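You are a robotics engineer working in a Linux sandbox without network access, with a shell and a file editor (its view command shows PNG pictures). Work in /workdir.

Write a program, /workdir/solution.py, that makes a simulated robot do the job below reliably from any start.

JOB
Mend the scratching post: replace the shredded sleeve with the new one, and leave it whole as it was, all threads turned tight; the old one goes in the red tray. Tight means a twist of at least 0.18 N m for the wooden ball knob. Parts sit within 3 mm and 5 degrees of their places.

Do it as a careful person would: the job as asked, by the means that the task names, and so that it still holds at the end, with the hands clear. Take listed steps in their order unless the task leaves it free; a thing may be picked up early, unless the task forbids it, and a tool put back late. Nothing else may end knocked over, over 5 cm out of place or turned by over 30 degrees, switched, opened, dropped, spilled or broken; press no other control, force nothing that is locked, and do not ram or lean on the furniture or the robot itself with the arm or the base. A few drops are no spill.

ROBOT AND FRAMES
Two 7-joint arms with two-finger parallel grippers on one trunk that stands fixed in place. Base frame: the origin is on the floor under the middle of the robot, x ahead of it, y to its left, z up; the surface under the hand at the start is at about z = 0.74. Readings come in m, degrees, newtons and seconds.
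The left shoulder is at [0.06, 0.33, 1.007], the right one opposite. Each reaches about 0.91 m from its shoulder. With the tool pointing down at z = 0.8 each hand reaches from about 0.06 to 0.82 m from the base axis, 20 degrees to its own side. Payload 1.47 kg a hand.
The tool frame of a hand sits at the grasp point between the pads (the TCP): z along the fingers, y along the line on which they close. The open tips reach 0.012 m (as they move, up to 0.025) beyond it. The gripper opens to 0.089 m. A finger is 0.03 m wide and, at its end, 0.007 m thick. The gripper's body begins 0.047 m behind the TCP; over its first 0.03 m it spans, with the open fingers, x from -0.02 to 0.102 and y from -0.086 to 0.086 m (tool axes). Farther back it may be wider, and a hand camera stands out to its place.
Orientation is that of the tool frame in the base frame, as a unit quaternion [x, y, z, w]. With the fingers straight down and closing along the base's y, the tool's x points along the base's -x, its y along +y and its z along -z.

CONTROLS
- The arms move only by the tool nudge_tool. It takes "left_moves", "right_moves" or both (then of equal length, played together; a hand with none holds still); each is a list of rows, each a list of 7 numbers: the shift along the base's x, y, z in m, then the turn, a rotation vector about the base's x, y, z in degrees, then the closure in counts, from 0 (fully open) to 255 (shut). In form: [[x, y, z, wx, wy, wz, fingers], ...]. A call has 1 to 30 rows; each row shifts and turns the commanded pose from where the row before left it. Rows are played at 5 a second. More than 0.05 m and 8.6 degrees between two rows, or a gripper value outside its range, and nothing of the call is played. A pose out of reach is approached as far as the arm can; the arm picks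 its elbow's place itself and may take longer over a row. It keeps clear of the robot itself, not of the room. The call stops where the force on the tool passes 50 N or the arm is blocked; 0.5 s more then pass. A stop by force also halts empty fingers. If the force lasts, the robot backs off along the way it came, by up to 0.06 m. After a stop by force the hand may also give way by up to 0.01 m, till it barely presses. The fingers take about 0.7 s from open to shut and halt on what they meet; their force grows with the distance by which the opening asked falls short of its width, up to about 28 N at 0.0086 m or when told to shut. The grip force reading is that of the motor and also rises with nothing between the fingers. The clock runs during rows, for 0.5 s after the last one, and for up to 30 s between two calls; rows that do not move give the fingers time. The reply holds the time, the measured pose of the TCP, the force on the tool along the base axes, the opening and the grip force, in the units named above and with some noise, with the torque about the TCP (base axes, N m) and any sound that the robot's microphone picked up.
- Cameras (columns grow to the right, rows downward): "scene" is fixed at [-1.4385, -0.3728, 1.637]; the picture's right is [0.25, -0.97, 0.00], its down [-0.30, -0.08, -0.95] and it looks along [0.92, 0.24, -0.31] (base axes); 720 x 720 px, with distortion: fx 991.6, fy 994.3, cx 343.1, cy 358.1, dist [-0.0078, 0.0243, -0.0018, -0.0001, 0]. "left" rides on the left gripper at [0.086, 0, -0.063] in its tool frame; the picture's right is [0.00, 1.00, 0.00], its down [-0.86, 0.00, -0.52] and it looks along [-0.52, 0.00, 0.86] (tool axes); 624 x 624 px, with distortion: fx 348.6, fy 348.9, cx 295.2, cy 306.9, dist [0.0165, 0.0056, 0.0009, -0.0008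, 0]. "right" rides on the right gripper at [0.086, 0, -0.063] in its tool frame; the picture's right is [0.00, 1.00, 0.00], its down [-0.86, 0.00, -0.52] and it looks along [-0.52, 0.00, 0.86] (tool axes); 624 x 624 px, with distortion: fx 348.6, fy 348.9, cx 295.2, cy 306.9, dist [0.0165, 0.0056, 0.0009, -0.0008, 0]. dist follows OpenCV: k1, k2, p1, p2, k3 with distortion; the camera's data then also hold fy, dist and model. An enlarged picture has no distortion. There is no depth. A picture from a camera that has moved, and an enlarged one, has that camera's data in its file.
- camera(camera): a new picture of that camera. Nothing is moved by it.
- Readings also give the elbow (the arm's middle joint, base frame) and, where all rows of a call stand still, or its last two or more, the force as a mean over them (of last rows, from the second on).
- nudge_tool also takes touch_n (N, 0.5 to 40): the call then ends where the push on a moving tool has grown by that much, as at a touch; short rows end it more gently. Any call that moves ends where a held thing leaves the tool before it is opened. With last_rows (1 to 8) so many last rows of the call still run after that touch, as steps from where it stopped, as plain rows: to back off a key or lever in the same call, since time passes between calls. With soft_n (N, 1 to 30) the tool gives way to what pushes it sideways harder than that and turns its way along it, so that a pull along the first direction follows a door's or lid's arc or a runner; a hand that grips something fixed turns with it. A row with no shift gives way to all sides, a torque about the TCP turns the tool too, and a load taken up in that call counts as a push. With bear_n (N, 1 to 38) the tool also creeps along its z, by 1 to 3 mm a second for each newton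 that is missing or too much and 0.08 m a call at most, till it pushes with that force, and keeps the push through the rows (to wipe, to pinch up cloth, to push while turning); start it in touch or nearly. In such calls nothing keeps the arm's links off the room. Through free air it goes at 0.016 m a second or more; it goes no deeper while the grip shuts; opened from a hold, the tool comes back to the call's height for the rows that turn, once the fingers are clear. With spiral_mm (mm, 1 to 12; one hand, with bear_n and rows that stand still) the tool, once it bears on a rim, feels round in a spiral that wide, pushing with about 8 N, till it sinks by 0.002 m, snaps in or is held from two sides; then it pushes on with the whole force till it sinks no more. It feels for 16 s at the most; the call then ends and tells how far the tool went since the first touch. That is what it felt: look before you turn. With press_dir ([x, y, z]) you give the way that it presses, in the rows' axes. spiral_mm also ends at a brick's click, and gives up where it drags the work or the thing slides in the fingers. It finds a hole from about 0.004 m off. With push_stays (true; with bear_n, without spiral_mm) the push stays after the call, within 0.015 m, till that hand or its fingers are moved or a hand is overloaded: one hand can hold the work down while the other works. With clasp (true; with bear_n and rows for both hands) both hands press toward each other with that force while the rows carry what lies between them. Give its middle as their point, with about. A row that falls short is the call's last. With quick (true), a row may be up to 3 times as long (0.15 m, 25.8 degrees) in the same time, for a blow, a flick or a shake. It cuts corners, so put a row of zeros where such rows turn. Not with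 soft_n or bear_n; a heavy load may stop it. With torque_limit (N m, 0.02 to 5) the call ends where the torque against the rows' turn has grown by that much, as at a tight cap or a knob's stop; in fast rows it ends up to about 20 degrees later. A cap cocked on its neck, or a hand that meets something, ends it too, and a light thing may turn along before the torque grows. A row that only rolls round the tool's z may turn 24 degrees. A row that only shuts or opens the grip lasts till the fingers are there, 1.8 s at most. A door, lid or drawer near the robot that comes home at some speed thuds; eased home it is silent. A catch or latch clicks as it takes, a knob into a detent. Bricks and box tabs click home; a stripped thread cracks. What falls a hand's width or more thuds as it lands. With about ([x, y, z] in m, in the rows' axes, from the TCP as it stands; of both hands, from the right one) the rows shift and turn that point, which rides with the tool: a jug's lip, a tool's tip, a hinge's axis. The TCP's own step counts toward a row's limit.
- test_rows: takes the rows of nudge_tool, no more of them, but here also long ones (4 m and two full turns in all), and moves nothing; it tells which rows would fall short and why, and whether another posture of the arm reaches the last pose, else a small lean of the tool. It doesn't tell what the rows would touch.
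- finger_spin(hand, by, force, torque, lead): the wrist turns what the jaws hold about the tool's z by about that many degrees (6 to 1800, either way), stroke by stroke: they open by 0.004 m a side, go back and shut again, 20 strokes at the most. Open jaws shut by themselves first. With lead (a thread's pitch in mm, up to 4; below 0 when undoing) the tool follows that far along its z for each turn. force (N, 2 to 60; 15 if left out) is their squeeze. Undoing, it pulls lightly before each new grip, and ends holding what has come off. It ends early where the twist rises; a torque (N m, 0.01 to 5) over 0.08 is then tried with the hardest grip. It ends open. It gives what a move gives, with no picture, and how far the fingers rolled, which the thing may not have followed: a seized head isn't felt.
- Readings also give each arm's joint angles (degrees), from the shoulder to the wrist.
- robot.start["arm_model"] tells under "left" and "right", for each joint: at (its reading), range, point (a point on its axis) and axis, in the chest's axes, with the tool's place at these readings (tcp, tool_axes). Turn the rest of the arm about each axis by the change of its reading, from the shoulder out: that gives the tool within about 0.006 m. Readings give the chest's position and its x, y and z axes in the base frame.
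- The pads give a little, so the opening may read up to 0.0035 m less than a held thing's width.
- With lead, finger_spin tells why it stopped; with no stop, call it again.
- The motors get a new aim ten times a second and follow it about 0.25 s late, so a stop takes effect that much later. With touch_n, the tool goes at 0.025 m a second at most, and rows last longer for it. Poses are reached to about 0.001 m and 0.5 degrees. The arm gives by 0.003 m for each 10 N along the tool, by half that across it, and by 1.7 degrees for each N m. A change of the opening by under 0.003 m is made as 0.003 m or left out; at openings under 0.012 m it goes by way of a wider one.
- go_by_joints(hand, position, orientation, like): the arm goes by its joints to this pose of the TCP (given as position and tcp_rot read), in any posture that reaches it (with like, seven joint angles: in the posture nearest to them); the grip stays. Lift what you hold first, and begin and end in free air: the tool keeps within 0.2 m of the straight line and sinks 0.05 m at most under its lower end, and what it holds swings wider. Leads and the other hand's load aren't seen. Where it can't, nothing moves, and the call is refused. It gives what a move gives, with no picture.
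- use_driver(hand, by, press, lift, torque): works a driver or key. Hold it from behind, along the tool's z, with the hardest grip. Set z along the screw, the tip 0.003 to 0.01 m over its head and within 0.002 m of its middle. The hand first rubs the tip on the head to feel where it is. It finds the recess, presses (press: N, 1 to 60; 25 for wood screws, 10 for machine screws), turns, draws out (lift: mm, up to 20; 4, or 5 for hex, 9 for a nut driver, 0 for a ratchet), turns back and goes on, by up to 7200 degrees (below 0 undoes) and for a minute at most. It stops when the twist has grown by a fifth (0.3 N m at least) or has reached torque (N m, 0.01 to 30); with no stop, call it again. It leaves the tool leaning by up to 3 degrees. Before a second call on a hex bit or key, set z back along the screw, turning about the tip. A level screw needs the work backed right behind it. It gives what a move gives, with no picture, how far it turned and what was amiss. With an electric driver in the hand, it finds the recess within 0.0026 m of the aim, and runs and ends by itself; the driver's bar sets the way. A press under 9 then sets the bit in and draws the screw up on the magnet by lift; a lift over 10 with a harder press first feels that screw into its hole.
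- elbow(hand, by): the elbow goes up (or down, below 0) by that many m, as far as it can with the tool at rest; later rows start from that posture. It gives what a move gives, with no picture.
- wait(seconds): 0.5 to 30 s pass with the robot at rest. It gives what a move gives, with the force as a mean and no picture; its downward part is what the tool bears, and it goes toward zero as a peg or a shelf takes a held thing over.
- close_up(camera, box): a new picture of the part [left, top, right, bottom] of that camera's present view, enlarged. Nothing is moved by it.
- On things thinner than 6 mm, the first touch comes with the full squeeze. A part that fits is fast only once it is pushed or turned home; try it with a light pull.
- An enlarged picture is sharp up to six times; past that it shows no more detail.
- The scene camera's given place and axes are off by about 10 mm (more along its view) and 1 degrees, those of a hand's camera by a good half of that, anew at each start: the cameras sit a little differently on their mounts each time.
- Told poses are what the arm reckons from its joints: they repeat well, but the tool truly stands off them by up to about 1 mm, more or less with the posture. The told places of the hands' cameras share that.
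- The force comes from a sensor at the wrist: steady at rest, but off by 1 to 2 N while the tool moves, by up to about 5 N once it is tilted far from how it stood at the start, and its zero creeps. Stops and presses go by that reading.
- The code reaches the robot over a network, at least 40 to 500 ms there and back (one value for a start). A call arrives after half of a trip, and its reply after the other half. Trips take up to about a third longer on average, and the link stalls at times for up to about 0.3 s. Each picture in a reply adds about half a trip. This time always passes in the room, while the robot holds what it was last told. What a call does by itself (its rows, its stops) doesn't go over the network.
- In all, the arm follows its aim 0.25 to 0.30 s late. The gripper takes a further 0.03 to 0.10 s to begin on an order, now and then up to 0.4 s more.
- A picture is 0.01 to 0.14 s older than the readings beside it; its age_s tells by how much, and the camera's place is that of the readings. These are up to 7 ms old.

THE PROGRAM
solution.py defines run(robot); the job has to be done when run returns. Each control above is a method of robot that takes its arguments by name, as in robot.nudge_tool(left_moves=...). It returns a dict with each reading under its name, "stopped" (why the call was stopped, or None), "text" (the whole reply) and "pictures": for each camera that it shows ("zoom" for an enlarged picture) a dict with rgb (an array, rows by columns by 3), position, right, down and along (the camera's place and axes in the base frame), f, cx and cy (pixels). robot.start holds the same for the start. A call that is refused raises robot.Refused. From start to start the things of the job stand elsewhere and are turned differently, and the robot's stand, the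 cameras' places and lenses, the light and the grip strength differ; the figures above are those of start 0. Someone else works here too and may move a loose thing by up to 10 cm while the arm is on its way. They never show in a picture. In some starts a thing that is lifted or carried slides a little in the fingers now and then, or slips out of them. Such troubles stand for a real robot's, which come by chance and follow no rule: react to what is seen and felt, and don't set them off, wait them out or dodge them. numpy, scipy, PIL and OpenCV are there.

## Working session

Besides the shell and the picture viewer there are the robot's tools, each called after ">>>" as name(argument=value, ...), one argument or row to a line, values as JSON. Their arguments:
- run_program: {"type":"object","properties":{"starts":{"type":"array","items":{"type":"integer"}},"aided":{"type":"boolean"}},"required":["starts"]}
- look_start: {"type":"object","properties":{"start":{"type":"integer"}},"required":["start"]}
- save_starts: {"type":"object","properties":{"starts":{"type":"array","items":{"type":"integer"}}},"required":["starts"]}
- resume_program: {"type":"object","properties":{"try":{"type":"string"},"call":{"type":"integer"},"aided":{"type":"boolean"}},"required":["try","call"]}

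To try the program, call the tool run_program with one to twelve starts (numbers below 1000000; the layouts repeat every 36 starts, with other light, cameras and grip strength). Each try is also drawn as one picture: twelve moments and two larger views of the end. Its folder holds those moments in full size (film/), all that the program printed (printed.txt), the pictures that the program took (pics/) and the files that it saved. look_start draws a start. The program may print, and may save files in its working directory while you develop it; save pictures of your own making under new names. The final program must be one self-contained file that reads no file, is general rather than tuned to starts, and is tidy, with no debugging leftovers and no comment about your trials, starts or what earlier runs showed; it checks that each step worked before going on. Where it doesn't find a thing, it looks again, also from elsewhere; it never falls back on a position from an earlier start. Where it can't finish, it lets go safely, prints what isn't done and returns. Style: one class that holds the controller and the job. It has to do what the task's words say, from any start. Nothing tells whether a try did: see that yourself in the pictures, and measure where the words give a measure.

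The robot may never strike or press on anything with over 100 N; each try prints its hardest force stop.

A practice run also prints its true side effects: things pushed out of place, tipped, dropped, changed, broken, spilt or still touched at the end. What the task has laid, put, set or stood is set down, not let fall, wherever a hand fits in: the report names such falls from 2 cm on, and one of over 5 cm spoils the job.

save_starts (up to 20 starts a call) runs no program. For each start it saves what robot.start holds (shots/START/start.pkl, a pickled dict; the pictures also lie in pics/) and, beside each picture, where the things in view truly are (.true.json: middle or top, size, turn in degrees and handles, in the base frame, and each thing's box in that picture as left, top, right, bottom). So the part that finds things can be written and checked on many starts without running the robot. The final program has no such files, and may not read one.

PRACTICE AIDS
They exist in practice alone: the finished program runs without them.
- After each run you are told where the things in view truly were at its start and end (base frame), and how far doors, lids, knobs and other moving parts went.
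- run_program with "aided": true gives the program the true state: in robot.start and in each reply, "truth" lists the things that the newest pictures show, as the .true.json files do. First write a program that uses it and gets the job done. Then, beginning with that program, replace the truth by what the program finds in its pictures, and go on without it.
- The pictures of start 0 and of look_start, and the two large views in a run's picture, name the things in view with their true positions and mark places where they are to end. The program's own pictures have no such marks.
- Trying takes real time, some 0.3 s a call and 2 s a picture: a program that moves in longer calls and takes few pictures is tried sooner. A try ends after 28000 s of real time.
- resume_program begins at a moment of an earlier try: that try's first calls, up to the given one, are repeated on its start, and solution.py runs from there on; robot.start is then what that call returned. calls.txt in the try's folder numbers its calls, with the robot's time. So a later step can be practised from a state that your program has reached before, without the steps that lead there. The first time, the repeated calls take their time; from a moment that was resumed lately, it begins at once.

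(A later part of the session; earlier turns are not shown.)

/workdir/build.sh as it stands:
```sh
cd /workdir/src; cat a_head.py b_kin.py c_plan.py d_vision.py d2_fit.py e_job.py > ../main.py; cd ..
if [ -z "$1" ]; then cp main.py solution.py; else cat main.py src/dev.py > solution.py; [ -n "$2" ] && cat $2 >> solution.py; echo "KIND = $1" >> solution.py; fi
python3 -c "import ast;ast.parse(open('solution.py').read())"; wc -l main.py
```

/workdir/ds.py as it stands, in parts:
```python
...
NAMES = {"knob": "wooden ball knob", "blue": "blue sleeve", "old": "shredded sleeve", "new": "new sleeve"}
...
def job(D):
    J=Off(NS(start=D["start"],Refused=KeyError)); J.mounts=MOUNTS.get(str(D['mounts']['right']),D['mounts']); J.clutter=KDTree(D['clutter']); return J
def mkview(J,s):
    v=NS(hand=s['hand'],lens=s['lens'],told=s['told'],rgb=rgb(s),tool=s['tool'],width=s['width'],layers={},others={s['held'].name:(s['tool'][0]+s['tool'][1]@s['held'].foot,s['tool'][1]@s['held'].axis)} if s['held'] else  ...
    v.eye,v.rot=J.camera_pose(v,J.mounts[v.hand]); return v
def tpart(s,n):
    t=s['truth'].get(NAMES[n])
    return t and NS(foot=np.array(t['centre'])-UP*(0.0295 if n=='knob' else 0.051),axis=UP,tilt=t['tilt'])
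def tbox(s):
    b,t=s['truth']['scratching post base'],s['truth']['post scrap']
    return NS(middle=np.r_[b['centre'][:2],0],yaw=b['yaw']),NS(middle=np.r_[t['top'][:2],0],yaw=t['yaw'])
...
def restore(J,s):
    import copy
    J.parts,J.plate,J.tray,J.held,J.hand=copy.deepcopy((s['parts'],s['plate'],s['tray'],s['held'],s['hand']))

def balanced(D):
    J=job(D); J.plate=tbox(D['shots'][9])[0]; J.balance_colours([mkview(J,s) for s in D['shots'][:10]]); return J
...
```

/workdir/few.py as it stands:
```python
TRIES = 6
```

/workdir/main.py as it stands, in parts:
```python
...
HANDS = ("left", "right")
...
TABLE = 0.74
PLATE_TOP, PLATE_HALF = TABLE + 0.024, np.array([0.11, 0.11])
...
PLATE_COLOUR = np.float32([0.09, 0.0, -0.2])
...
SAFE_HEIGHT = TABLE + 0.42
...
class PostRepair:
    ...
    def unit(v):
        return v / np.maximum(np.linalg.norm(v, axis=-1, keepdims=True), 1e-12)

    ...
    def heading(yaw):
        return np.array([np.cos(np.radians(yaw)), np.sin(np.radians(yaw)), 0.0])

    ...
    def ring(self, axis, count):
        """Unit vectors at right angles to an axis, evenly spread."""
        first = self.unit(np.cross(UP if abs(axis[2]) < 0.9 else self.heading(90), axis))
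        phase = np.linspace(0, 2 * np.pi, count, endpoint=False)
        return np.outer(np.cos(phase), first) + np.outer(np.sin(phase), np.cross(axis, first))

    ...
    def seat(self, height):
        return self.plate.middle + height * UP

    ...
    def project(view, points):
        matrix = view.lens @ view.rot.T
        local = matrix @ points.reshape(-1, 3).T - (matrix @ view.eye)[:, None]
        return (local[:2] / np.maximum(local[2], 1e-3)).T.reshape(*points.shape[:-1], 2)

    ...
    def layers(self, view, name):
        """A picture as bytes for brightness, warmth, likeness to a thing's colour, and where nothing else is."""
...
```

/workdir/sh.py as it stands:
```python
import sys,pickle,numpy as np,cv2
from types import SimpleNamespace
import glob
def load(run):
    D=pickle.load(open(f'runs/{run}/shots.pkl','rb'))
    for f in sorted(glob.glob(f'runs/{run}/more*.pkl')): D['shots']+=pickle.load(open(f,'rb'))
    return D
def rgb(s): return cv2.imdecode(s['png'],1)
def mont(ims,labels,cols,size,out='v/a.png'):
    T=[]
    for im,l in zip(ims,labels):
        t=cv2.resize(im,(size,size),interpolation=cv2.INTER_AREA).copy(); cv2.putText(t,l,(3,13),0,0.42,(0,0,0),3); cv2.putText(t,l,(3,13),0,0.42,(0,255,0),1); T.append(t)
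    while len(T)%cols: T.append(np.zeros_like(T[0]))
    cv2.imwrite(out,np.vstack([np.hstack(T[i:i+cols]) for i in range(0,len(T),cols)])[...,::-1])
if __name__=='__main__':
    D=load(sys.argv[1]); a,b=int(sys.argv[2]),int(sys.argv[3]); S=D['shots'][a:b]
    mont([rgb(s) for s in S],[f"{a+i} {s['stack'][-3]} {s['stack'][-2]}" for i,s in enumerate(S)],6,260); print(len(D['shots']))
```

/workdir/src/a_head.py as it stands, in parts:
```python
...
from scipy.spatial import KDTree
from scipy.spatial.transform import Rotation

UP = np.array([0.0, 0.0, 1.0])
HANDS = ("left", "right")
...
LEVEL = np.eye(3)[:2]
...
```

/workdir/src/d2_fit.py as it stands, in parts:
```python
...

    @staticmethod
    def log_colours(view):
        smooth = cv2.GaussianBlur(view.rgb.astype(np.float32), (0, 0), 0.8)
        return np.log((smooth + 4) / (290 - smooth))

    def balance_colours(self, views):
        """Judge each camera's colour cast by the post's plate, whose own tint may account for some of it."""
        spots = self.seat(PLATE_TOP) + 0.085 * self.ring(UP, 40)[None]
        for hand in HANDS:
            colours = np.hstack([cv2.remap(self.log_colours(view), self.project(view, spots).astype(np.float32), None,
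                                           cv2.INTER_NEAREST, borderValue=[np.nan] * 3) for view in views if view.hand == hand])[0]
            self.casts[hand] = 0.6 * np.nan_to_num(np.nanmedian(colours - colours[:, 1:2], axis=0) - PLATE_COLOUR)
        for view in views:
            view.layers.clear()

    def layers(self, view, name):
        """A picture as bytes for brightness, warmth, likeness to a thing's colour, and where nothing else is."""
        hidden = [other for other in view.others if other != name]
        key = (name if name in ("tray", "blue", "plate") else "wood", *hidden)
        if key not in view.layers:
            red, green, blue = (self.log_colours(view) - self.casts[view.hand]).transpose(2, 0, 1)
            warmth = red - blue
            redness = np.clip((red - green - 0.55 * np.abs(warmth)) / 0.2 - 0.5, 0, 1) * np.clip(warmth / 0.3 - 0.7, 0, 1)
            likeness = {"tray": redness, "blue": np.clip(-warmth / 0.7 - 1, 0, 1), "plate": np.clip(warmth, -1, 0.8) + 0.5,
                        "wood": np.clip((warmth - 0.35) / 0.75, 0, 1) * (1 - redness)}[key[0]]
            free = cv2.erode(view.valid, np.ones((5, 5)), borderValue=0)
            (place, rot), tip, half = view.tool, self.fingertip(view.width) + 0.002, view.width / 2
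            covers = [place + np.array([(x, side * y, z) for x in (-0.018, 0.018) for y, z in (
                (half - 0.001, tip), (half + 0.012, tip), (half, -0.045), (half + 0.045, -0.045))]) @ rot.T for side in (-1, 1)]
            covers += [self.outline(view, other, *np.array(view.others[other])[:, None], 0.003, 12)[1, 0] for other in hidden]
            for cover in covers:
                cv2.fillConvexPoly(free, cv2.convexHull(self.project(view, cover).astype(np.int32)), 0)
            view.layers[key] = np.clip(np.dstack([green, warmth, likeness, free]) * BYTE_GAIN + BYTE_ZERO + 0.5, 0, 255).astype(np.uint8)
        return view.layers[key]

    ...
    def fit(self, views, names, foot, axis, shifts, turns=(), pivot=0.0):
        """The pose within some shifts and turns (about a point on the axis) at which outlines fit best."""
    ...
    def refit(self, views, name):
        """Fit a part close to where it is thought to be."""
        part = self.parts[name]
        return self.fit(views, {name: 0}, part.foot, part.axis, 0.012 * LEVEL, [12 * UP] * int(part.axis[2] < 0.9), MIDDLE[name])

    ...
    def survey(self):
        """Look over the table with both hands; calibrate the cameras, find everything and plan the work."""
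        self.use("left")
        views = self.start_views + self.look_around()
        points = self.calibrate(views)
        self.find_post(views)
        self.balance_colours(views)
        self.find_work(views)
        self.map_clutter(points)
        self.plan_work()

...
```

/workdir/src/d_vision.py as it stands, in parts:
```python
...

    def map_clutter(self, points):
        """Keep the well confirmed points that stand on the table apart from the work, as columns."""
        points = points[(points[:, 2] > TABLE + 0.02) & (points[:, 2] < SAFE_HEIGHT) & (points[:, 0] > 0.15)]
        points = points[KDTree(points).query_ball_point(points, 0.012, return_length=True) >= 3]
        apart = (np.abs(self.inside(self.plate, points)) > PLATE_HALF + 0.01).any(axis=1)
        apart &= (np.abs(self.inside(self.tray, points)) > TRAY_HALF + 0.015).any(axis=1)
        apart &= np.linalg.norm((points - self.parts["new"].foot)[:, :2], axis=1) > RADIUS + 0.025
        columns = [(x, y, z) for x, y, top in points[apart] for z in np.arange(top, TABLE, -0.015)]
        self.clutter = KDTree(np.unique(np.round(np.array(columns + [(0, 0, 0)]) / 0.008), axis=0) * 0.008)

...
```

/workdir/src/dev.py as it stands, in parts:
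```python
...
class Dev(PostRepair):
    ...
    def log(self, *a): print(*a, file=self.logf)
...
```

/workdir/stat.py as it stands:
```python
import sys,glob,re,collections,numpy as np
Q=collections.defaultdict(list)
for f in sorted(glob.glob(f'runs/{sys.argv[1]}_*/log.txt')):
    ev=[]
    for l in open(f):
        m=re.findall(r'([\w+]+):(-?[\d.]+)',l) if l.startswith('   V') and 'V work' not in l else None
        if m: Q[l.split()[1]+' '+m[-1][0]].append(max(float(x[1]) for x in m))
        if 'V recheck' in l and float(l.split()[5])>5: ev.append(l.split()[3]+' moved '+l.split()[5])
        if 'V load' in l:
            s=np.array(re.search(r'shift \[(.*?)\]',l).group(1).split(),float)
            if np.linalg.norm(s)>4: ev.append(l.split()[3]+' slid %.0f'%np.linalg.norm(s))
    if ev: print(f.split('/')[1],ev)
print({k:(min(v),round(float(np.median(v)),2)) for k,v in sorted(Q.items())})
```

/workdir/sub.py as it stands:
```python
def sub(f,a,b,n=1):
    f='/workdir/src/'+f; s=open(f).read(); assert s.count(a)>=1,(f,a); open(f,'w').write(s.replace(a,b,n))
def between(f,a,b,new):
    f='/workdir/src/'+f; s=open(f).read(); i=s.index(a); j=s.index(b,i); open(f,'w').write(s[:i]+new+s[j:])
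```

```bash
cd /workdir && cat > low.py <<'EOF'
from ds import *
import re
ims=[];lab=[]
for f in sorted(glob.glob(f'runs/{sys.argv[1]}_*/log.txt')):
    run=f.split('/')[1]; D=None
    for l in open(f):
        m=re.findall(r'([\w+]+):(-?[\d.]+)',l) if l.startswith('   V') and 'V work' not in l and '#10 ' not in l else None
        if m and (max(float(x[1]) for x in m)<(0.58 if 'tray' in l else float(sys.argv[2])) or 'recheck' in l and float(l.split()[5])>5):
            print(run,l.strip()[:120]); D=D or load(run); J=balanced(D); i=int(l.split()[2][1:])-1; s=D['shots'][i]; restore(J,s); v=mkview(J,s); n=m[-1][0].split('+')[0]
            ims+=[v.rgb,np.dstack([J.layers(v,n)[...,2]]*3)]; lab+=[run[4:]+' %d'%i,str(J.casts[v.hand].round(2))]
mont(ims[:24],lab,6,220)
EOF
OMP_NUM_THREADS=1 python3 low.py 028 0.48
```

```text
028_start102 V recheck #11 knob moved 0.4 err [0.6 -0.1 0.5] tilt 0.0/0 knob:0.45
028_start103 V load #13 knob shift [-0.1 0.2 -0.2] err [1.0 1.0 1.0] tilt 4.9/5 knob:0.45 knob:0.45
028_start103 V tray #24 1 err [-3.7 -1.2] yaw -0.6 tray:0.45
028_start103 V recheck #38 knob moved 1.6 err [0.2 0.7 0.5] tilt 0.0/0 knob:0.46
028_start103 V load #42 knob shift [-0.1 0.2 0.3] err [0.7 -0.1 0.4] tilt 5.0/4 knob:0.45 knob:0.45
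028_start103 V recheck #43 knob moved 0.6 err [0.8 0.3 -0.2] tilt 0.0/0 knob:0.39
028_start103 V recheck #44 knob moved 0.2 err [0.9 0.3 -0.2] tilt 0.0/0 knob:0.41
028_start103 V recheck #46 knob moved 0.0 err [0.9 0.4 0.5] tilt 0.0/0 knob:0.34
028_start106 V tray #24 1 err [-0.3 0.6] yaw -0.3 tray:0.40
028_start107 V recheck #25 old moved 5.2 err [0.9 -5.1 0.0] tilt 0.0/0 old:0.59
```

View /workdir/v/a.png

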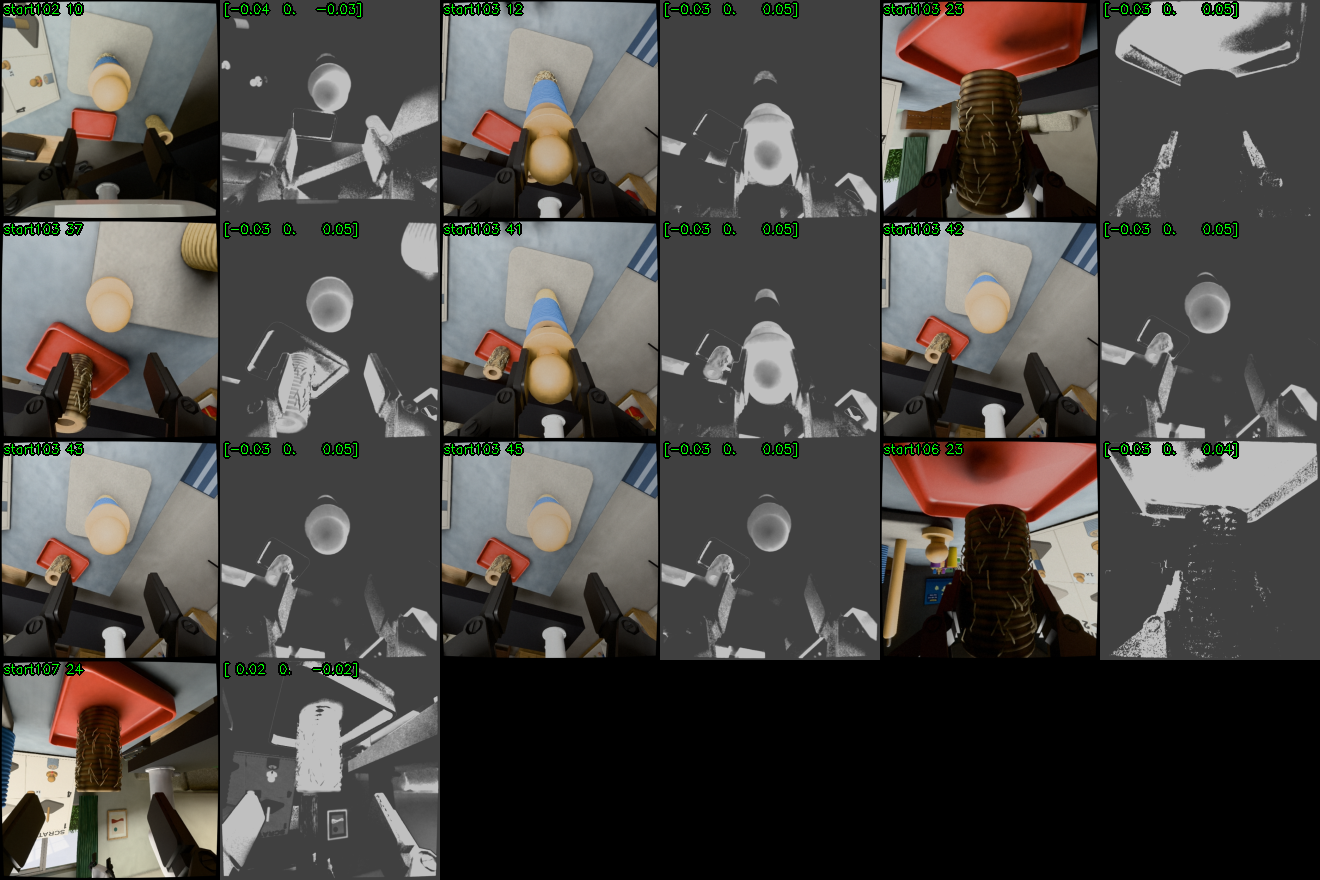

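```bash
cd /workdir && cat > ev3.py <<'EOF'
from ds import *
import collections
Q=collections.defaultdict(list)
for f in sorted(glob.glob('runs/02[248]_*/shots.pkl')+glob.glob('runs/027_*[59]/shots.pkl')):
    run=f.split('/')[1]; D=load(run); J=balanced(D)
    V=[mkview(J,s) for s in D['shots'][:10]]; J.plate,J.tray=tbox(D['shots'][9])
    t=J.fit(V,{'tray':0},J.tray.middle,J.heading(J.tray.yaw),0.016*LEVEL,[16*UP]); Q['far tray'].append((t.quality,np.linalg.norm(t.foot-J.tray.middle)))
    for s in D['shots'][10:]:
        restore(J,s); v=mkview(J,s)
        if 'check_load' in s['stack']:
            n=s['held'].name; tp=tpart(s,n)
            if NAMES[n] not in s['fresh'] or tp.tilt>20: continue
            p,R=v.tool; ax=R@s['held'].axis; side=R[:,1]; ahead=J.unit(np.cross(side,ax)); m=0.0295 if n=='knob' else 0.051; c=tp.foot+UP*m
            t=J.fit([v],{n:0},c-m*ax,ax,[0.003*ahead,0.002*side,0.006*ax],[4*side],0.05); Q['load '+n].append((t.quality,np.linalg.norm(t.foot+m*t.axis-c)))
            if n=='old' and 'aim' in s['stack']:
                b=tbox(s)[1]; t=J.fit([v],{'tray':0},b.middle,J.heading(b.yaw),0.016*LEVEL,[16*UP]); Q['tray'].append((t.quality,np.linalg.norm(t.foot-b.middle)))
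                for d in (0,90,180,270):
                    t=J.fit([v],{'tray':0},b.middle+0.06*J.heading(d+20),J.heading(b.yaw),0.016*LEVEL,[16*UP]); Q['tray moved'].append((t.quality,np.linalg.norm(t.foot-b.middle)))
        elif 'recheck' in s['stack']:
            n=min(J.parts,key=lambda n:np.linalg.norm(J.parts[n].foot+UP*(0.06 if n=='knob' else 0.1)-v.tool[0])+((n=='knob')!=(v.tool[1][2,2]<-0.9))); tp=tpart(s,n)
            if NAMES[n] not in s['fresh'] or tp.tilt>20: continue
            J.parts[n]=tp; t=J.refit([v],n); Q['re '+n].append((t.quality,np.linalg.norm(t.foot-tp.foot)))
for k,v in sorted(Q.items()):
    v=np.array(v); print(k,len(v),'q',np.percentile(v[:,0],[0,5,50,95,100]).round(2),'err',(1e3*np.percentile(v[:,1],[50,95,100])).round(1))
EOF
export OMP_NUM_THREADS=1; python3 ev3.py > v/d1.txt 2>&1 & sleep 5; python3 - <<'EOF'
from sub import *
sub('d2_fit.py','''            redness = np.clip((red - green - 0.55 * np.abs(warmth)) / 0.2 - 0.5, 0, 1) * np.clip(warmth / 0.3 - 0.7, 0, 1)
''','''            hue = (expit(green) - expit(blue)) / np.maximum(expit(red) - expit(blue), 0.001)
            redness = np.clip((0.36 - np.abs(hue - 0.04)) / 0.12, 0, 1) * np.clip(warmth / 0.3 - 1, 0, 1)
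''')
sub('d2_fit.py','(warmth - 0.35) / 0.75','(warmth - 0.35) / 0.6')
sub('a_head.py','import Rotation\n','import Rotation\nfrom scipy.special import expit\n')
EOF
bash build.sh Dev few.py; python3 ev3.py > v/d2.txt 2>&1; wait; cat v/d1.txt; echo; cat v/d2.txt
```

```text
1239 main.py
far tray 23 q [0.72 0.73 0.76 0.8  0.81] err [0.8 1.7 1.8]
load blue 132 q [0.72 0.77 0.87 0.91 0.93] err [1.  1.9 2.6]
load knob 133 q [0.44 0.5  0.59 0.64 0.66] err [1.1 2.  4.4]
load new 92 q [0.59 0.67 0.76 0.86 0.87] err [0.8 1.6 1.8]
load old 46 q [0.57 0.62 0.7  0.81 0.85] err [1.1 1.8 2.1]
re blue 137 q [0.62 0.68 0.84 0.91 0.92] err [0.8 1.8 3. ]
re knob 232 q [0.   0.53 0.62 0.68 0.7 ] err [0.9 1.8 2.2]
re new 70 q [0.67 0.69 0.76 0.82 0.82] err [1.  1.7 2.1]
re old 68 q [0.49 0.52 0.62 0.71 0.77] err [1.1 2.4 5.2]
tray 23 q [0.43 0.46 0.76 0.83 0.84] err [2.4 5.5 7. ]
tray moved 92 q [0.01 0.01 0.09 0.59 0.7 ] err [59.8 65.5 74.4]

far tray 23 q [0.74 0.75 0.78 0.81 0.81] err [0.9 1.6 1.9]
load blue 132 q [0.72 0.77 0.87 0.91 0.93] err [1.  1.9 2.6]
load knob 133 q [0.47 0.5  0.6  0.65 0.66] err [1.2 1.9 4.3]
load new 92 q [0.57 0.66 0.76 0.86 0.87] err [0.8 1.5 1.8]
load old 46 q [0.57 0.61 0.71 0.82 0.86] err [0.9 1.9 2. ]
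re blue 137 q [0.62 0.68 0.84 0.91 0.92] err [0.8 1.8 3. ]
re knob 232 q [0.   0.56 0.62 0.68 0.7 ] err [0.9 1.8 2.3]
re new 70 q [0.65 0.69 0.76 0.82 0.83] err [1.1 2.1 2.7]
re old 68 q [0.43 0.48 0.63 0.72 0.77] err [0.9 2.2 2.7]
tray 23 q [0.5  0.55 0.76 0.85 0.86] err [2.2 5.3 6.3]
tray moved 92 q [0.01 0.01 0.07 0.43 0.71] err [59.8 60.9 68.2]
```

>>> run_program(
  starts=[108,109,110,111,112,113,114,115,116,117],
  aided=true,
)

```text
start 108: the program ran to its end; ended at 758 s after 232 calls; force stops 0; side effects: none; picture: runs/029_start108/film.png
truly, at the start (base frame, m): scratching post base middle [0.573, 0.133, 0.861], turned -6.0 degrees; new sleeve middle [0.402, -0.024, 0.791], turned -179.0 degrees; blue sleeve middle [0.573, 0.133, 0.917], turned -6.0 degrees; wooden ball knob middle [0.573, 0.133, 0.997], turned -6.0 degrees; shredded sleeve middle [0.573, 0.133, 0.815], turned -6.0 degrees; post scrap top [0.349, 0.131, 0.744], turned 4.0 degrees
truly, at the end (base frame, m): scratching post base middle [0.573, 0.133, 0.861], turned -6.0 degrees; new sleeve middle [0.574, 0.133, 0.815], turned 171.0 degrees; blue sleeve middle [0.573, 0.133, 0.917], turned -7.0 degrees; wooden ball knob middle [0.573, 0.133, 0.997], turned 0.0 degrees; shredded sleeve middle [0.348, 0.13, 0.795], turned 24.0 degrees; post scrap top [0.349, 0.131, 0.744], turned 4.0 degrees
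The post is mended.

start 109: the program ran to its end; ended at 730 s after 233 calls; force stops 0; side effects: none; picture: runs/029_start109/film.png
truly, at the start (base frame, m): scratching post base middle [0.588, 0.066, 0.861], turned 7.0 degrees; new sleeve middle [0.455, -0.133, 0.791], turned -16.0 degrees; blue sleeve middle [0.588, 0.066, 0.917], turned 7.0 degrees; wooden ball knob middle [0.588, 0.066, 0.997], turned 7.0 degrees; shredded sleeve middle [0.588, 0.066, 0.815], turned 7.0 degrees; post scrap top [0.357, 0.149, 0.744], turned -13.0 degrees
truly, at the end (base frame, m): scratching post base middle [0.587, 0.067, 0.861], turned 7.0 degrees; new sleeve middle [0.587, 0.066, 0.815], turned -7.0 degrees; blue sleeve middle [0.588, 0.067, 0.917], turned 47.0 degrees; wooden ball knob middle [0.587, 0.067, 0.997], turned -41.0 degrees; shredded sleeve middle [0.358, 0.149, 0.795], turned -3.0 degrees; post scrap top [0.358, 0.149, 0.744], turned -13.0 degrees
The post is mended.

start 110: the program ran to its end; ended at 856 s after 251 calls; force stops 0; side effects: none; picture: runs/029_start110/film.png
truly, at the start (base frame, m): scratching post base middle [0.591, 0.078, 0.861], turned -25.0 degrees; new sleeve middle [0.374, -0.095, 0.791], turned -115.0 degrees; blue sleeve middle [0.591, 0.078, 0.917], turned -25.0 degrees; wooden ball knob middle [0.591, 0.078, 0.997], turned -25.0 degrees; shredded sleeve middle [0.591, 0.078, 0.815], turned -25.0 degrees; post scrap top [0.357, 0.059, 0.744], turned 173.0 degrees
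truly, at the end (base frame, m): scratching post base middle [0.591, 0.078, 0.861], turned -25.0 degrees; new sleeve middle [0.59, 0.079, 0.815], turned -114.0 degrees; blue sleeve middle [0.592, 0.077, 0.917], turned -25.0 degrees; wooden ball knob middle [0.591, 0.078, 0.997], turned -64.0 degrees; shredded sleeve middle [0.354, 0.06, 0.795], turned 5.0 degrees; post scrap top [0.357, 0.059, 0.744], turned 173.0 degrees
The post is mended.

start 111: the program ran to its end; ended at 699 s after 226 calls; force stops 0; side effects: none; picture: runs/029_start111/film.png
truly, at the start (base frame, m): scratching post base middle [0.626, -0.073, 0.861], turned -31.0 degrees; new sleeve middle [0.364, 0.044, 0.791], turned 5.0 degrees; blue sleeve middle [0.626, -0.073, 0.917], turned -31.0 degrees; wooden ball knob middle [0.626, -0.073, 0.997], turned -31.0 degrees; shredded sleeve middle [0.626, -0.073, 0.815], turned -31.0 degrees; post scrap top [0.489, 0.136, 0.744], turned -50.0 degrees
truly, at the end (base frame, m): scratching post base middle [0.626, -0.073, 0.861], turned -31.0 degrees; new sleeve middle [0.627, -0.074, 0.815], turned -26.0 degrees; blue sleeve middle [0.627, -0.072, 0.917], turned -31.0 degrees; wooden ball knob middle [0.626, -0.073, 0.997], turned -76.0 degrees; shredded sleeve middle [0.486, 0.137, 0.795], turned -2.0 degrees; post scrap top [0.489, 0.136, 0.744], turned -50.0 degrees
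The post is mended.

start 112: the program ran to its end; ended at 760 s after 229 calls; force stops 0; side effects: none; picture: runs/029_start112/film.png
truly, at the start (base frame, m): scratching post base middle [0.592, -0.082, 0.861], turned -14.0 degrees; new sleeve middle [0.408, -0.136, 0.791], turned 101.0 degrees; blue sleeve middle [0.592, -0.082, 0.917], turned -14.0 degrees; wooden ball knob middle [0.592, -0.082, 0.997], turned -14.0 degrees; shredded sleeve middle [0.592, -0.082, 0.815], turned -14.0 degrees; post scrap top [0.38, 0.086, 0.744], turned -16.0 degrees
truly, at the end (base frame, m): scratching post base middle [0.592, -0.082, 0.861], turned -13.0 degrees; new sleeve middle [0.592, -0.083, 0.815], turned 121.0 degrees; blue sleeve middle [0.592, -0.081, 0.917], turned -7.0 degrees; wooden ball knob middle [0.592, -0.082, 0.997], turned 13.0 degrees; shredded sleeve middle [0.379, 0.085, 0.795], turned -4.0 degrees; post scrap top [0.38, 0.086, 0.744], turned -16.0 degrees
The post is mended.

start 113: the program ran to its end; ended at 783 s after 222 calls; force stops 0; side effects: none; picture: runs/029_start113/film.png
truly, at the start (base frame, m): scratching post base middle [0.532, 0.132, 0.861], turned -7.0 degrees; new sleeve middle [0.285, 0.049, 0.791], turned -166.0 degrees; blue sleeve middle [0.532, 0.132, 0.917], turned -7.0 degrees; wooden ball knob middle [0.532, 0.132, 0.997], turned -7.0 degrees; shredded sleeve middle [0.532, 0.132, 0.815], turned -7.0 degrees; post scrap top [0.314, 0.193, 0.744], turned 3.0 degrees
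truly, at the end (base frame, m): scratching post base middle [0.531, 0.132, 0.861], turned -7.0 degrees; new sleeve middle [0.53, 0.133, 0.815], turned -146.0 degrees; blue sleeve middle [0.531, 0.133, 0.917], turned -11.0 degrees; wooden ball knob middle [0.531, 0.132, 0.997], turned -57.0 degrees; shredded sleeve middle [0.316, 0.191, 0.795], turned -30.0 degrees; post scrap top [0.314, 0.193, 0.744], turned 3.0 degrees
The post is mended.

start 114: the program ran to its end; ended at 759 s after 239 calls; force stops 0; side effects: none; picture: runs/029_start114/film.png
truly, at the start (base frame, m): scratching post base middle [0.593, 0.097, 0.861], turned 17.0 degrees; new sleeve middle [0.411, -0.105, 0.791], turned -74.0 degrees; blue sleeve middle [0.593, 0.097, 0.917], turned 17.0 degrees; wooden ball knob middle [0.593, 0.097, 0.997], turned 17.0 degrees; shredded sleeve middle [0.593, 0.097, 0.815], turned 17.0 degrees; post scrap top [0.369, 0.03, 0.744], turned 2.0 degrees; red tray middle [0.369, 0.03, 0.752], turned 2.0 degrees
truly, at the end (base frame, m): scratching post base middle [0.593, 0.097, 0.861], turned 17.0 degrees; new sleeve middle [0.593, 0.096, 0.815], turned -64.0 degrees; blue sleeve middle [0.594, 0.097, 0.917], turned 17.0 degrees; wooden ball knob middle [0.593, 0.097, 0.997], turned 33.0 degrees; shredded sleeve middle [0.369, 0.028, 0.795], turned 57.0 degrees; post scrap top [0.369, 0.03, 0.744], turned 2.0 degrees
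The post is mended.

start 115: the program ran to its end; ended at 726 s after 225 calls; force stops 0; side effects: none; picture: runs/029_start115/film.png
truly, at the start (base frame, m): scratching post base middle [0.62, -0.148, 0.861], turned -21.0 degrees; new sleeve middle [0.38, -0.21, 0.791], turned -147.0 degrees; blue sleeve middle [0.62, -0.148, 0.917], turned -21.0 degrees; wooden ball knob middle [0.62, -0.148, 0.997], turned -21.0 degrees; shredded sleeve middle [0.62, -0.148, 0.815], turned -21.0 degrees; post scrap top [0.405, -0.013, 0.744], turned -11.0 degrees; red tray middle [0.405, -0.013, 0.752], turned -11.0 degrees
truly, at the end (base frame, m): scratching post base middle [0.619, -0.148, 0.861], turned -20.0 degrees; new sleeve middle [0.619, -0.149, 0.815], turned -177.0 degrees; blue sleeve middle [0.62, -0.147, 0.917], turned -11.0 degrees; wooden ball knob middle [0.619, -0.148, 0.997], turned -7.0 degrees; shredded sleeve middle [0.406, -0.017, 0.795], turned 20.0 degrees; post scrap top [0.405, -0.013, 0.744], turned -11.0 degrees
The post is mended.

start 116: the program ran to its end; ended at 882 s after 282 calls; force stops 0; side effects: none; picture: runs/029_start116/film.png
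truly, at the start (base frame, m): scratching post base middle [0.566, 0.093, 0.861], turned 0.0 degrees; new sleeve middle [0.396, -0.088, 0.791], turned -15.0 degrees; blue sleeve middle [0.566, 0.093, 0.917], turned 0.0 degrees; wooden ball knob middle [0.566, 0.093, 0.997], turned 0.0 degrees; shredded sleeve middle [0.566, 0.093, 0.815], turned 0.0 degrees; post scrap top [0.35, 0.088, 0.744], turned 8.0 degrees; leaflet middle [0.476, 0.436, 0.873], turned 19.0 degrees
truly, at the end (base frame, m): scratching post base middle [0.567, 0.092, 0.861], turned 1.0 degrees; new sleeve middle [0.566, 0.093, 0.815], turned -45.0 degrees; blue sleeve middle [0.567, 0.092, 0.917], turned 4.0 degrees; wooden ball knob middle [0.567, 0.092, 0.997], turned 23.0 degrees; shredded sleeve middle [0.35, 0.088, 0.795], turned -17.0 degrees; post scrap top [0.35, 0.088, 0.744], turned 8.0 degrees; leaflet middle [0.476, 0.436, 0.873], turned 19.0 degrees
Setback: there is no clear way up for the arm.
Setback: there is no clear way up for the arm.
Setback: there is no clear way up for the arm.
The post is mended.

start 117: the program ran to its end; ended at 721 s after 228 calls; force stops 0; side effects: lolly mould yellow tipped; lolly mould yellow was pushed out of place; picture: runs/029_start117/film.png
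truly, at the start (base frame, m): scratching post base middle [0.654, 0.14, 0.861], turned 17.0 degrees; new sleeve middle [0.387, -0.036, 0.791], turned -2.0 degrees; blue sleeve middle [0.654, 0.14, 0.917], turned 17.0 degrees; wooden ball knob middle [0.654, 0.14, 0.997], turned 17.0 degrees; shredded sleeve middle [0.654, 0.14, 0.815], turned 17.0 degrees; post scrap top [0.392, 0.162, 0.744], turned -158.0 degrees
truly, at the end (base frame, m): scratching post base middle [0.654, 0.14, 0.861], turned 17.0 degrees; new sleeve middle [0.653, 0.14, 0.815], turned -12.0 degrees; blue sleeve middle [0.655, 0.14, 0.917], turned 27.0 degrees; wooden ball knob middle [0.654, 0.14, 0.997], turned -30.0 degrees; shredded sleeve middle [0.393, 0.16, 0.795], turned 47.0 degrees; post scrap top [0.392, 0.162, 0.744], turned -158.0 degrees
The post is mended.
```

```bash
cd /workdir && python3 stat.py 029; grep -n -B7 -A3 "PRINT Setback" runs/029_start116/log.txt | cut -c1-170 | head -14; grep -n "PLAN\|PICK\|PUT" -A1 runs/029_start117/log.txt | grep -v "^--" | cut -c1-130
```

```text
029_start110 ['new moved 31.3']
029_start111 ['old slid 40']
029_start112 ['blue slid 42']
029_start113 ['new slid 5']
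029_start116 ['old slid 4', 'blue slid 9', 'blue slid 5']
{'load blue': (0.74, 0.87), 'load knob': (0.52, 0.58), 'load new': (0.58, 0.74), 'load old': (0.6, 0.7), 'post core': (0.87, 0.91), 'post old+blue+knob': (0.46, 0.5), 'post rod': (0.67, 0.74), 'post rod+new': (0.62, 0.7), 'recheck blue': (0.72, 0.85), 'recheck knob': (0.51, 0.63), 'recheck new': (0.63, 0.74), 'recheck old': (0.46, 0.64), 'tray tray': (0.55, 0.75)}
100-   426.7 r nudge_3  p[0.3492, 0.0815, 0.8666] F[-0.5, -1.5, -0.3] w0.0554 q[39, 4, 14, 138, 110, 20, 49]  
101-   429.5 r nudge_10 {'touch_n': 4} p[0.3494, 0.0812, 0.8256] F[-0.6, -1.6, -0.2] w0.0554 q[39, 11, 13, 137, 120, 22, 36]  
102-   431.3 r nudge_9 {'touch_n': 4} p[0.3492, 0.0816, 0.8213] F[-0.4, -1.7, 1.4] w0.0554 q[39, 12, 13, 136, 121, 22, 35] stopped in row 5 (right hand): the force on the
103-   432.9 r nudge_2  p[0.3492, 0.0807, 0.8212] F[-0.1, -1.6, 0.7] w0.0889 q[39, 12, 13, 137, 121, 22, 35]  
104-   434.9 r nudge_6  p[0.3392, 0.0275, 0.87] F[-0.5, -1.5, 0.6] w0.0889 q[36, -4, 12, 148, 107, 25, 49]  
105-   V recheck #25 old moved 2.6 err [0.7 0.2 0.0] tilt 0.0/0 old:0.48
106-PICK new
107:PRINT Setback: there is no clear way up for the arm.
108-  File "solution.py", line 1038, in approach
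109-       ~~~~~~~~~~~^^^^^^^^^^^^^^^^^^^^^^^^^^^^^^^^^^^^^^^^^^^^^^^^^^^^^^^
110-    self.rise()
111-  File "solution.py", line 510, in rise
112-
113-BACKOFF
15:PLAN left 0.0 {'knob': 0, 'blue': 1} clutter 753
16:PICK knob
17-    66.3 r go_by_  p[0.2991, -0.5605, 1.2006] F[0.1, -0.1, 0.0] w0.0888 q[-44, -22, 0, 100, 0, 102, 91]  
43:PUT knob corner
44-   290.2 l nudge_14  p[0.7086, 0.2431, 0.8353] F[0.1, 0.0, -0.3] w0.0388 q[1, 45, 10, 74, -7, 62, -49]  
52:PICK blue
53-   303.8 l nudge_9  p[0.6383, 0.2821, 1.1601] F[0.3, -0.1, 0.0] w0.0704 q[0, 35, 10, 35, -6, 110, -53]  
66:PUT blue corner
67-   336.8 r nudge_12  p[0.5449, 0.1938, 0.8663] F[0.3, 1.3, -0.4] w0.0556 q[57, 45, 1, 80, -62, 53, -74]  
75:PICK old
76-   350.6 r nudge_8  p[0.4907, 0.2031, 1.1608] F[0.4, 1.2, 1.0] w0.0888 q[63, 32, 4, 56, -50, 81, -100]  
89:PUT old tray
90-   384.9 r nudge_15  p[0.3946, 0.156, 0.8626] F[0.2, 0.1, -0.3] w0.056 q[33, 27, 11, 108, 59, 51, 60]  
99:PICK new
100-   398.6 r nudge_7  p[0.3968, -0.095, 0.8609] F[0.0, 0.5, 0.7] w0.0888 q[15, 1, 0, 144, 66, 54, 45]  
110:PUT new rod
111-   416.9 r nudge_13  p[0.608, 0.097, 1.0756] F[0.0, 0.5, -0.3] w0.056 q[24, 26, 4, 78, 48, 59, 97]  
125:PICK blue
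126-   444.4 r nudge_8  p[0.6527, 0.0783, 1.1609] F[0.0, 1.1, 0.6] w0.0888 q[20, 39, 4, 46, 42, 76, 109]  
139:PUT blue rod
140-   469.7 r nudge_9  p[0.6005, 0.102, 1.0747] F[0.8, 1.4, -0.4] w0.056 q[51, 30, 0, 72, -50, 68, -93]  
153:PICK knob
154-   491.2 r nudge_6  p[0.5202, 0.1864, 1.161] F[0.7, 1.3, 0.3] w0.0888 q[64, 47, 0, 33, -49, 92, -102]  
167:PUT knob rod
168-   520.1 l nudge_14  p[0.595, 0.1599, 1.0348] F[0.5, 0.0, -0.6] w0.0388 q[17, 12, 1, 92, 0, 71, -2]  
```

View /workdir/runs/029_start117/film.png

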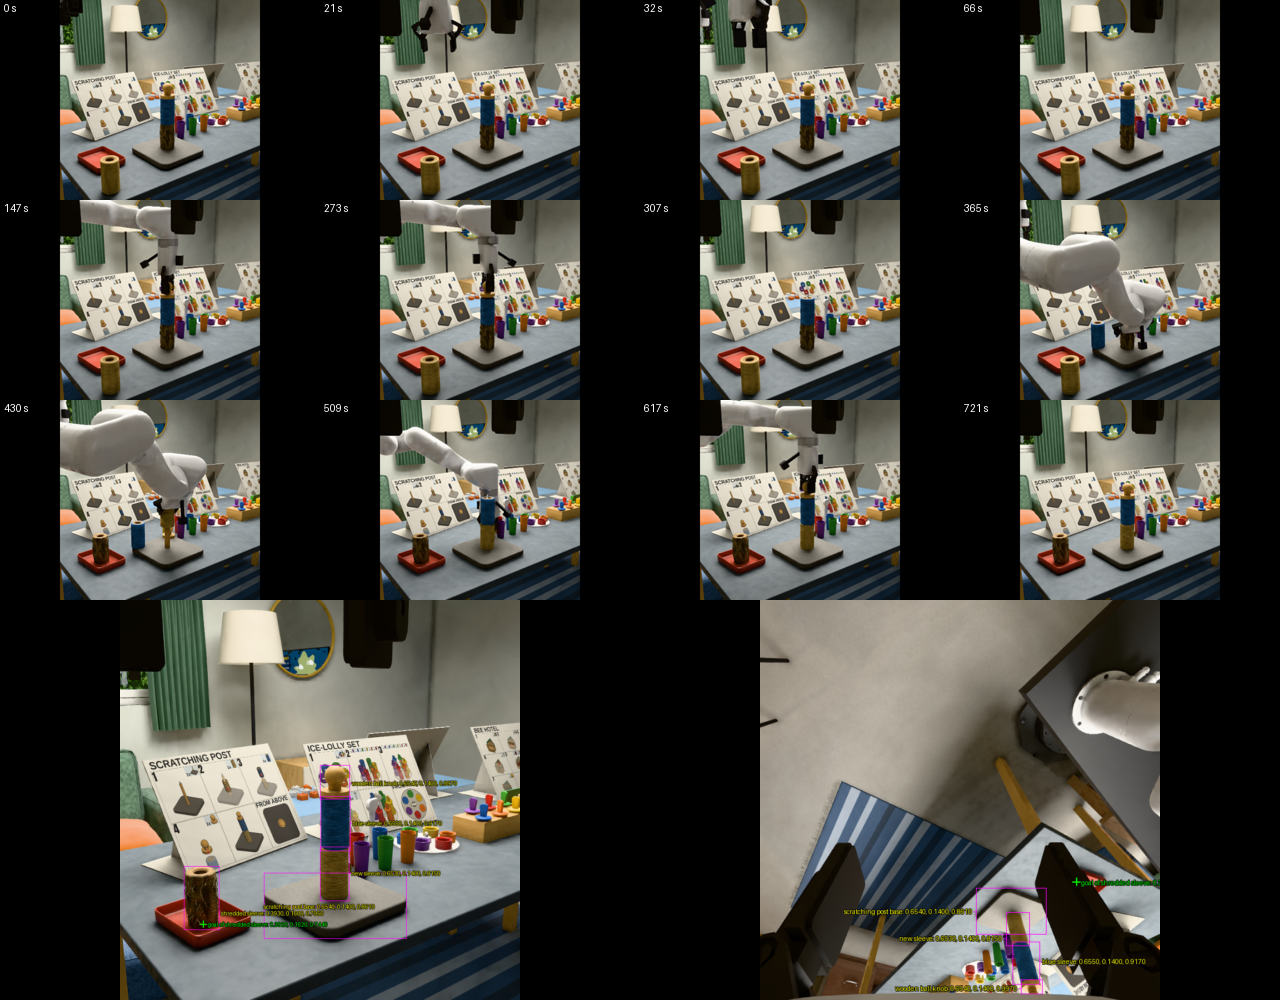

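```bash
cd /workdir && cat > t8.py <<'EOF'
from ds import *
D=load('029_start117'); J=job(D); ims=[];lab=[]
for i in (2,4,13,14,37,38):
    s=D['shots'][i]; v=mkview(J,s); im=v.rgb.copy()
    if i<10:
        for p in J.project(v,D['clutter']): cv2.circle(im,tuple(np.clip(p,-99,999).astype(int).tolist()),1,(255,0,0),-1)
    ims.append(im); lab.append(f"{i} {s['stack'][-4]} {s['time']}")
    if i>10: print(i,v.tool[0],v.eye)
mont(ims,lab,3,440)
EOF
OMP_NUM_THREADS=1 python3 t8.py
```

```text
13 [0.709 0.243 0.836] [0.755 0.167 0.905]
14 [0.688 0.277 0.85 ] [0.735 0.201 0.919]
37 [0.689 0.28  0.85 ] [0.735 0.203 0.919]
38 [0.709 0.242 0.806] [0.754 0.166 0.874]
```

View /workdir/v/a.png

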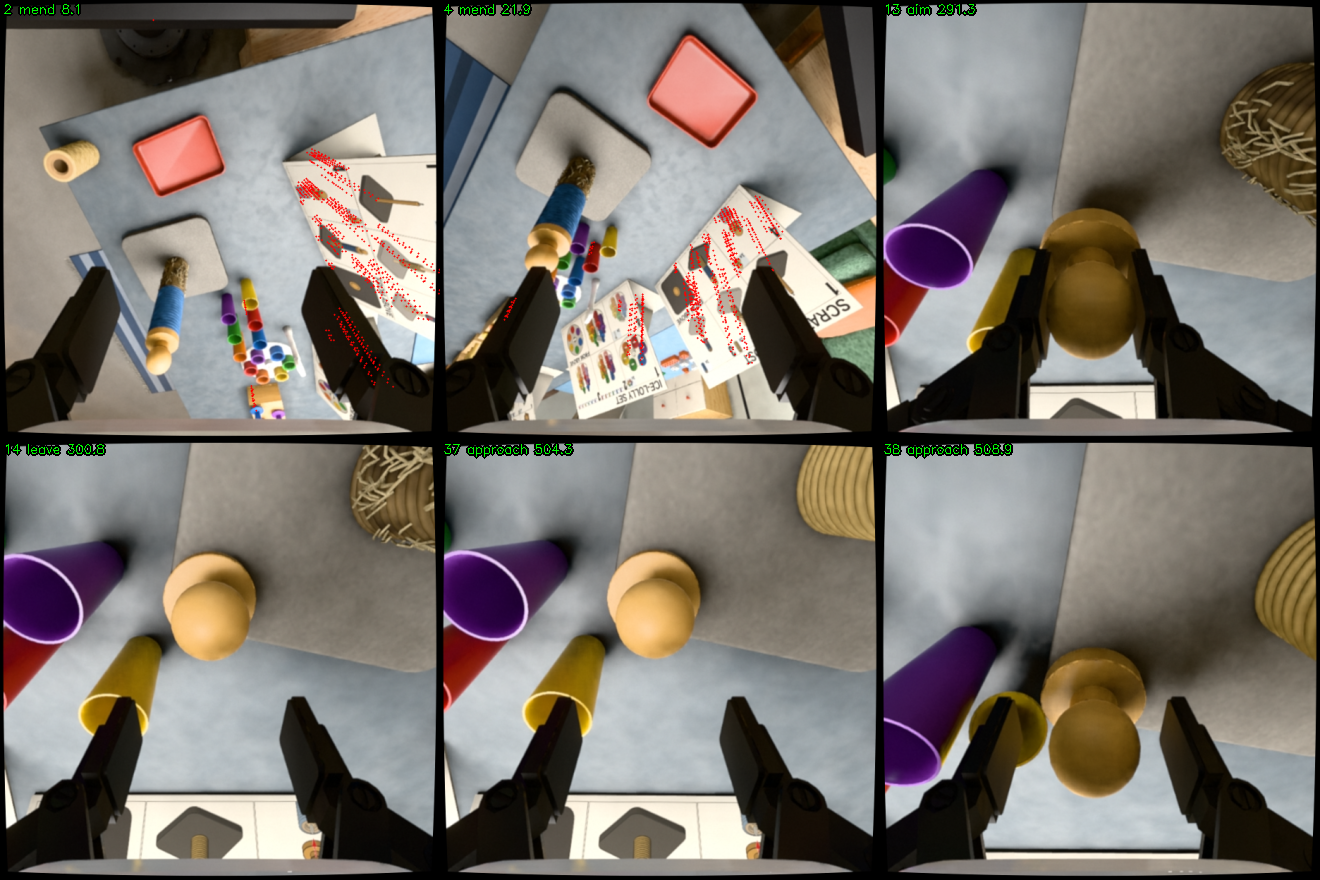

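```bash
cd /workdir && cat > surv.py <<'EOF'
from ds import *
def surveys():
    out={}
    for f in sorted(glob.glob('runs/0[1-9]*/shots.pkl')):
        run=f.split('/')[1]
        if int(run[:3])<16 or run[:3] in('018','019','021','023') or not os.path.exists(f'runs/{run}/film.png') or os.path.getsize(f)<4e6: continue
        out[int(run.split('start')[1])%36]=run
    return dict(sorted(out.items()))
def sv(run):
    D=pickle.load(open(f'runs/{run}/shots.pkl','rb')); J=balanced(D); S=D['shots'][:10]; J.plate,J.tray=tbox(S[-1]); J.parts={n:tpart(S[-1],n) for n in NAMES}
    return J,[mkview(J,s) for s in S]
if __name__=='__main__':
    ims=[];lab=[]
    for k,run in surveys().items():
        J,V=sv(run); g=np.mgrid[1.0:0.15:-0.004,0.5:-0.35:-0.004]; P=np.dstack([g[0],g[1],np.full_like(g[0],TABLE)])
        T=np.array([cv2.remap(np.where(J.layers(v,'plate')[...,3:]>0,v.rgb,np.nan).astype(np.float32),J.project(v,P).astype(np.float32),None,0,borderValue=[np.nan]*3) for v in V])
        ims.append(np.nan_to_num(np.nanmedian(T,0)).astype(np.uint8)); lab.append(str(k))
    mont(ims,lab,8,170); print(list(surveys()))
EOF
OMP_NUM_THREADS=1 python3 -W ignore surv.py
```

```text
[0, 1, 2, 3, 4, 5, 6, 7, 8, 9, 11, 12, 14, 18, 19, 20, 22, 23, 24, 25, 26, 28, 29, 30, 31, 32, 33, 34, 35]
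```

View /workdir/v/a.png

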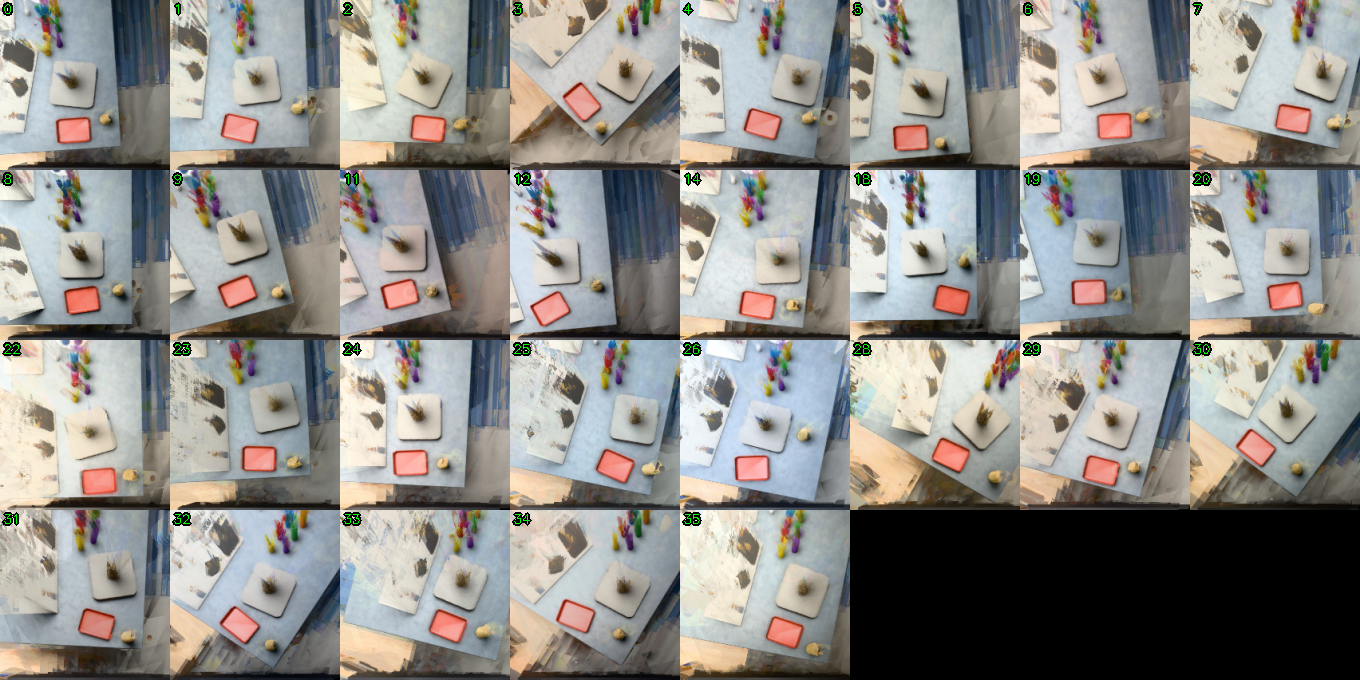

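```bash
cd /workdir && python3 - <<'EOF'
from sub import *
between('d2_fit.py','    @staticmethod\n    def log_colours','    def layers(self','')
between('d_vision.py','    def map_clutter','        apart = (np.abs','''    @staticmethod
    def log_colours(view):
        smooth = cv2.GaussianBlur(view.rgb.astype(np.float32), (0, 0), 0.8)
        return np.log((smooth + 4) / (290 - smooth))

    def colours_at(self, views, points):
        """The colours of a grid of points in each view, masked where it does not show them."""
        colours, hidden = [], []
        for view in views:
            pixels = np.clip(self.project(view, points), -9, 9999).astype(np.float32)
            colours.append(cv2.remap(self.log_colours(view), pixels, None, cv2.INTER_NEAREST))
            hidden.append(cv2.remap(self.layers(view, "plate"), pixels, None, cv2.INTER_NEAREST)[..., [3, 3, 3]] == 0)
        return np.ma.masked_array(colours, hidden)

    def balance_colours(self, views):
        """Judge each camera's colour cast by the post's plate, whose own tint may account for some of it."""
        spots = self.seat(PLATE_TOP) + 0.085 * self.ring(UP, 40)[None]
        for hand in HANDS:
            colours = self.colours_at([view for view in views if view.hand == hand], spots).reshape(-1, 3)
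            self.casts[hand] = 0.6 * (np.ma.median(colours - colours[:, 1:2], axis=0) - PLATE_COLOUR).filled(0)
        for view in views:
            view.layers.clear()

    def vivid_things(self, views):
        """Points a hand's width over small, strongly coloured things on the table, which may show no features."""
        points = np.mgrid[0.15:1.0:0.005, -0.55:0.55:0.005, :1].T[0] + (TABLE + 0.02) * UP
        vividness = np.ma.median(self.colours_at(views, points).ptp(axis=-1), axis=0).filled(9)
        return points[cv2.morphologyEx(vividness, cv2.MORPH_TOPHAT, np.ones((17, 17))) > 0.9] + 0.08 * UP

    def map_clutter(self, points):
        """Keep the well confirmed points that stand on the table apart from the work, as columns."""
        points = points[(points[:, 2] > TABLE + 0.02) & (points[:, 2] < SAFE_HEIGHT) & (points[:, 0] > 0.15)]
        points = points[KDTree(points).query_ball_point(points, 0.012, return_length=True) >= 3]
''')
sub('d2_fit.py','self.map_clutter(points)','self.map_clutter(np.vstack([points, self.vivid_things(views)]))')
EOF
bash build.sh Dev few.py; cat > t8.py <<'EOF'
from surv import *
ims=[];lab=[]
for k,run in surveys().items():
    J,V=sv(run); g=np.mgrid[1.0:0.15:-0.005,0.55:-0.55:-0.005]; P=np.dstack([g[0],g[1],np.full_like(g[0],TABLE+.02)])
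    im=(290*expit(np.ma.median(J.colours_at(V,P),0).filled(-9))).clip(0,255).astype(np.uint8); old=J.clutter.data
    J.map_clutter(J.vivid_things(V)); C=J.clutter.data
    pickle.dump(np.vstack([old,C]),open(f'v/clutter{k}.pkl','wb'))
    for x,y,z in C: cv2.circle(im,(int((0.55-y)/.005),int((1-x)/.005)),1,(255,0,255),-1)
    ims.append(im); lab.append(f'{k} {len(C)}')
mont(ims,lab,8,165)
EOF
OMP_NUM_THREADS=1 python3 t8.py
```

```text
1253 main.py
```

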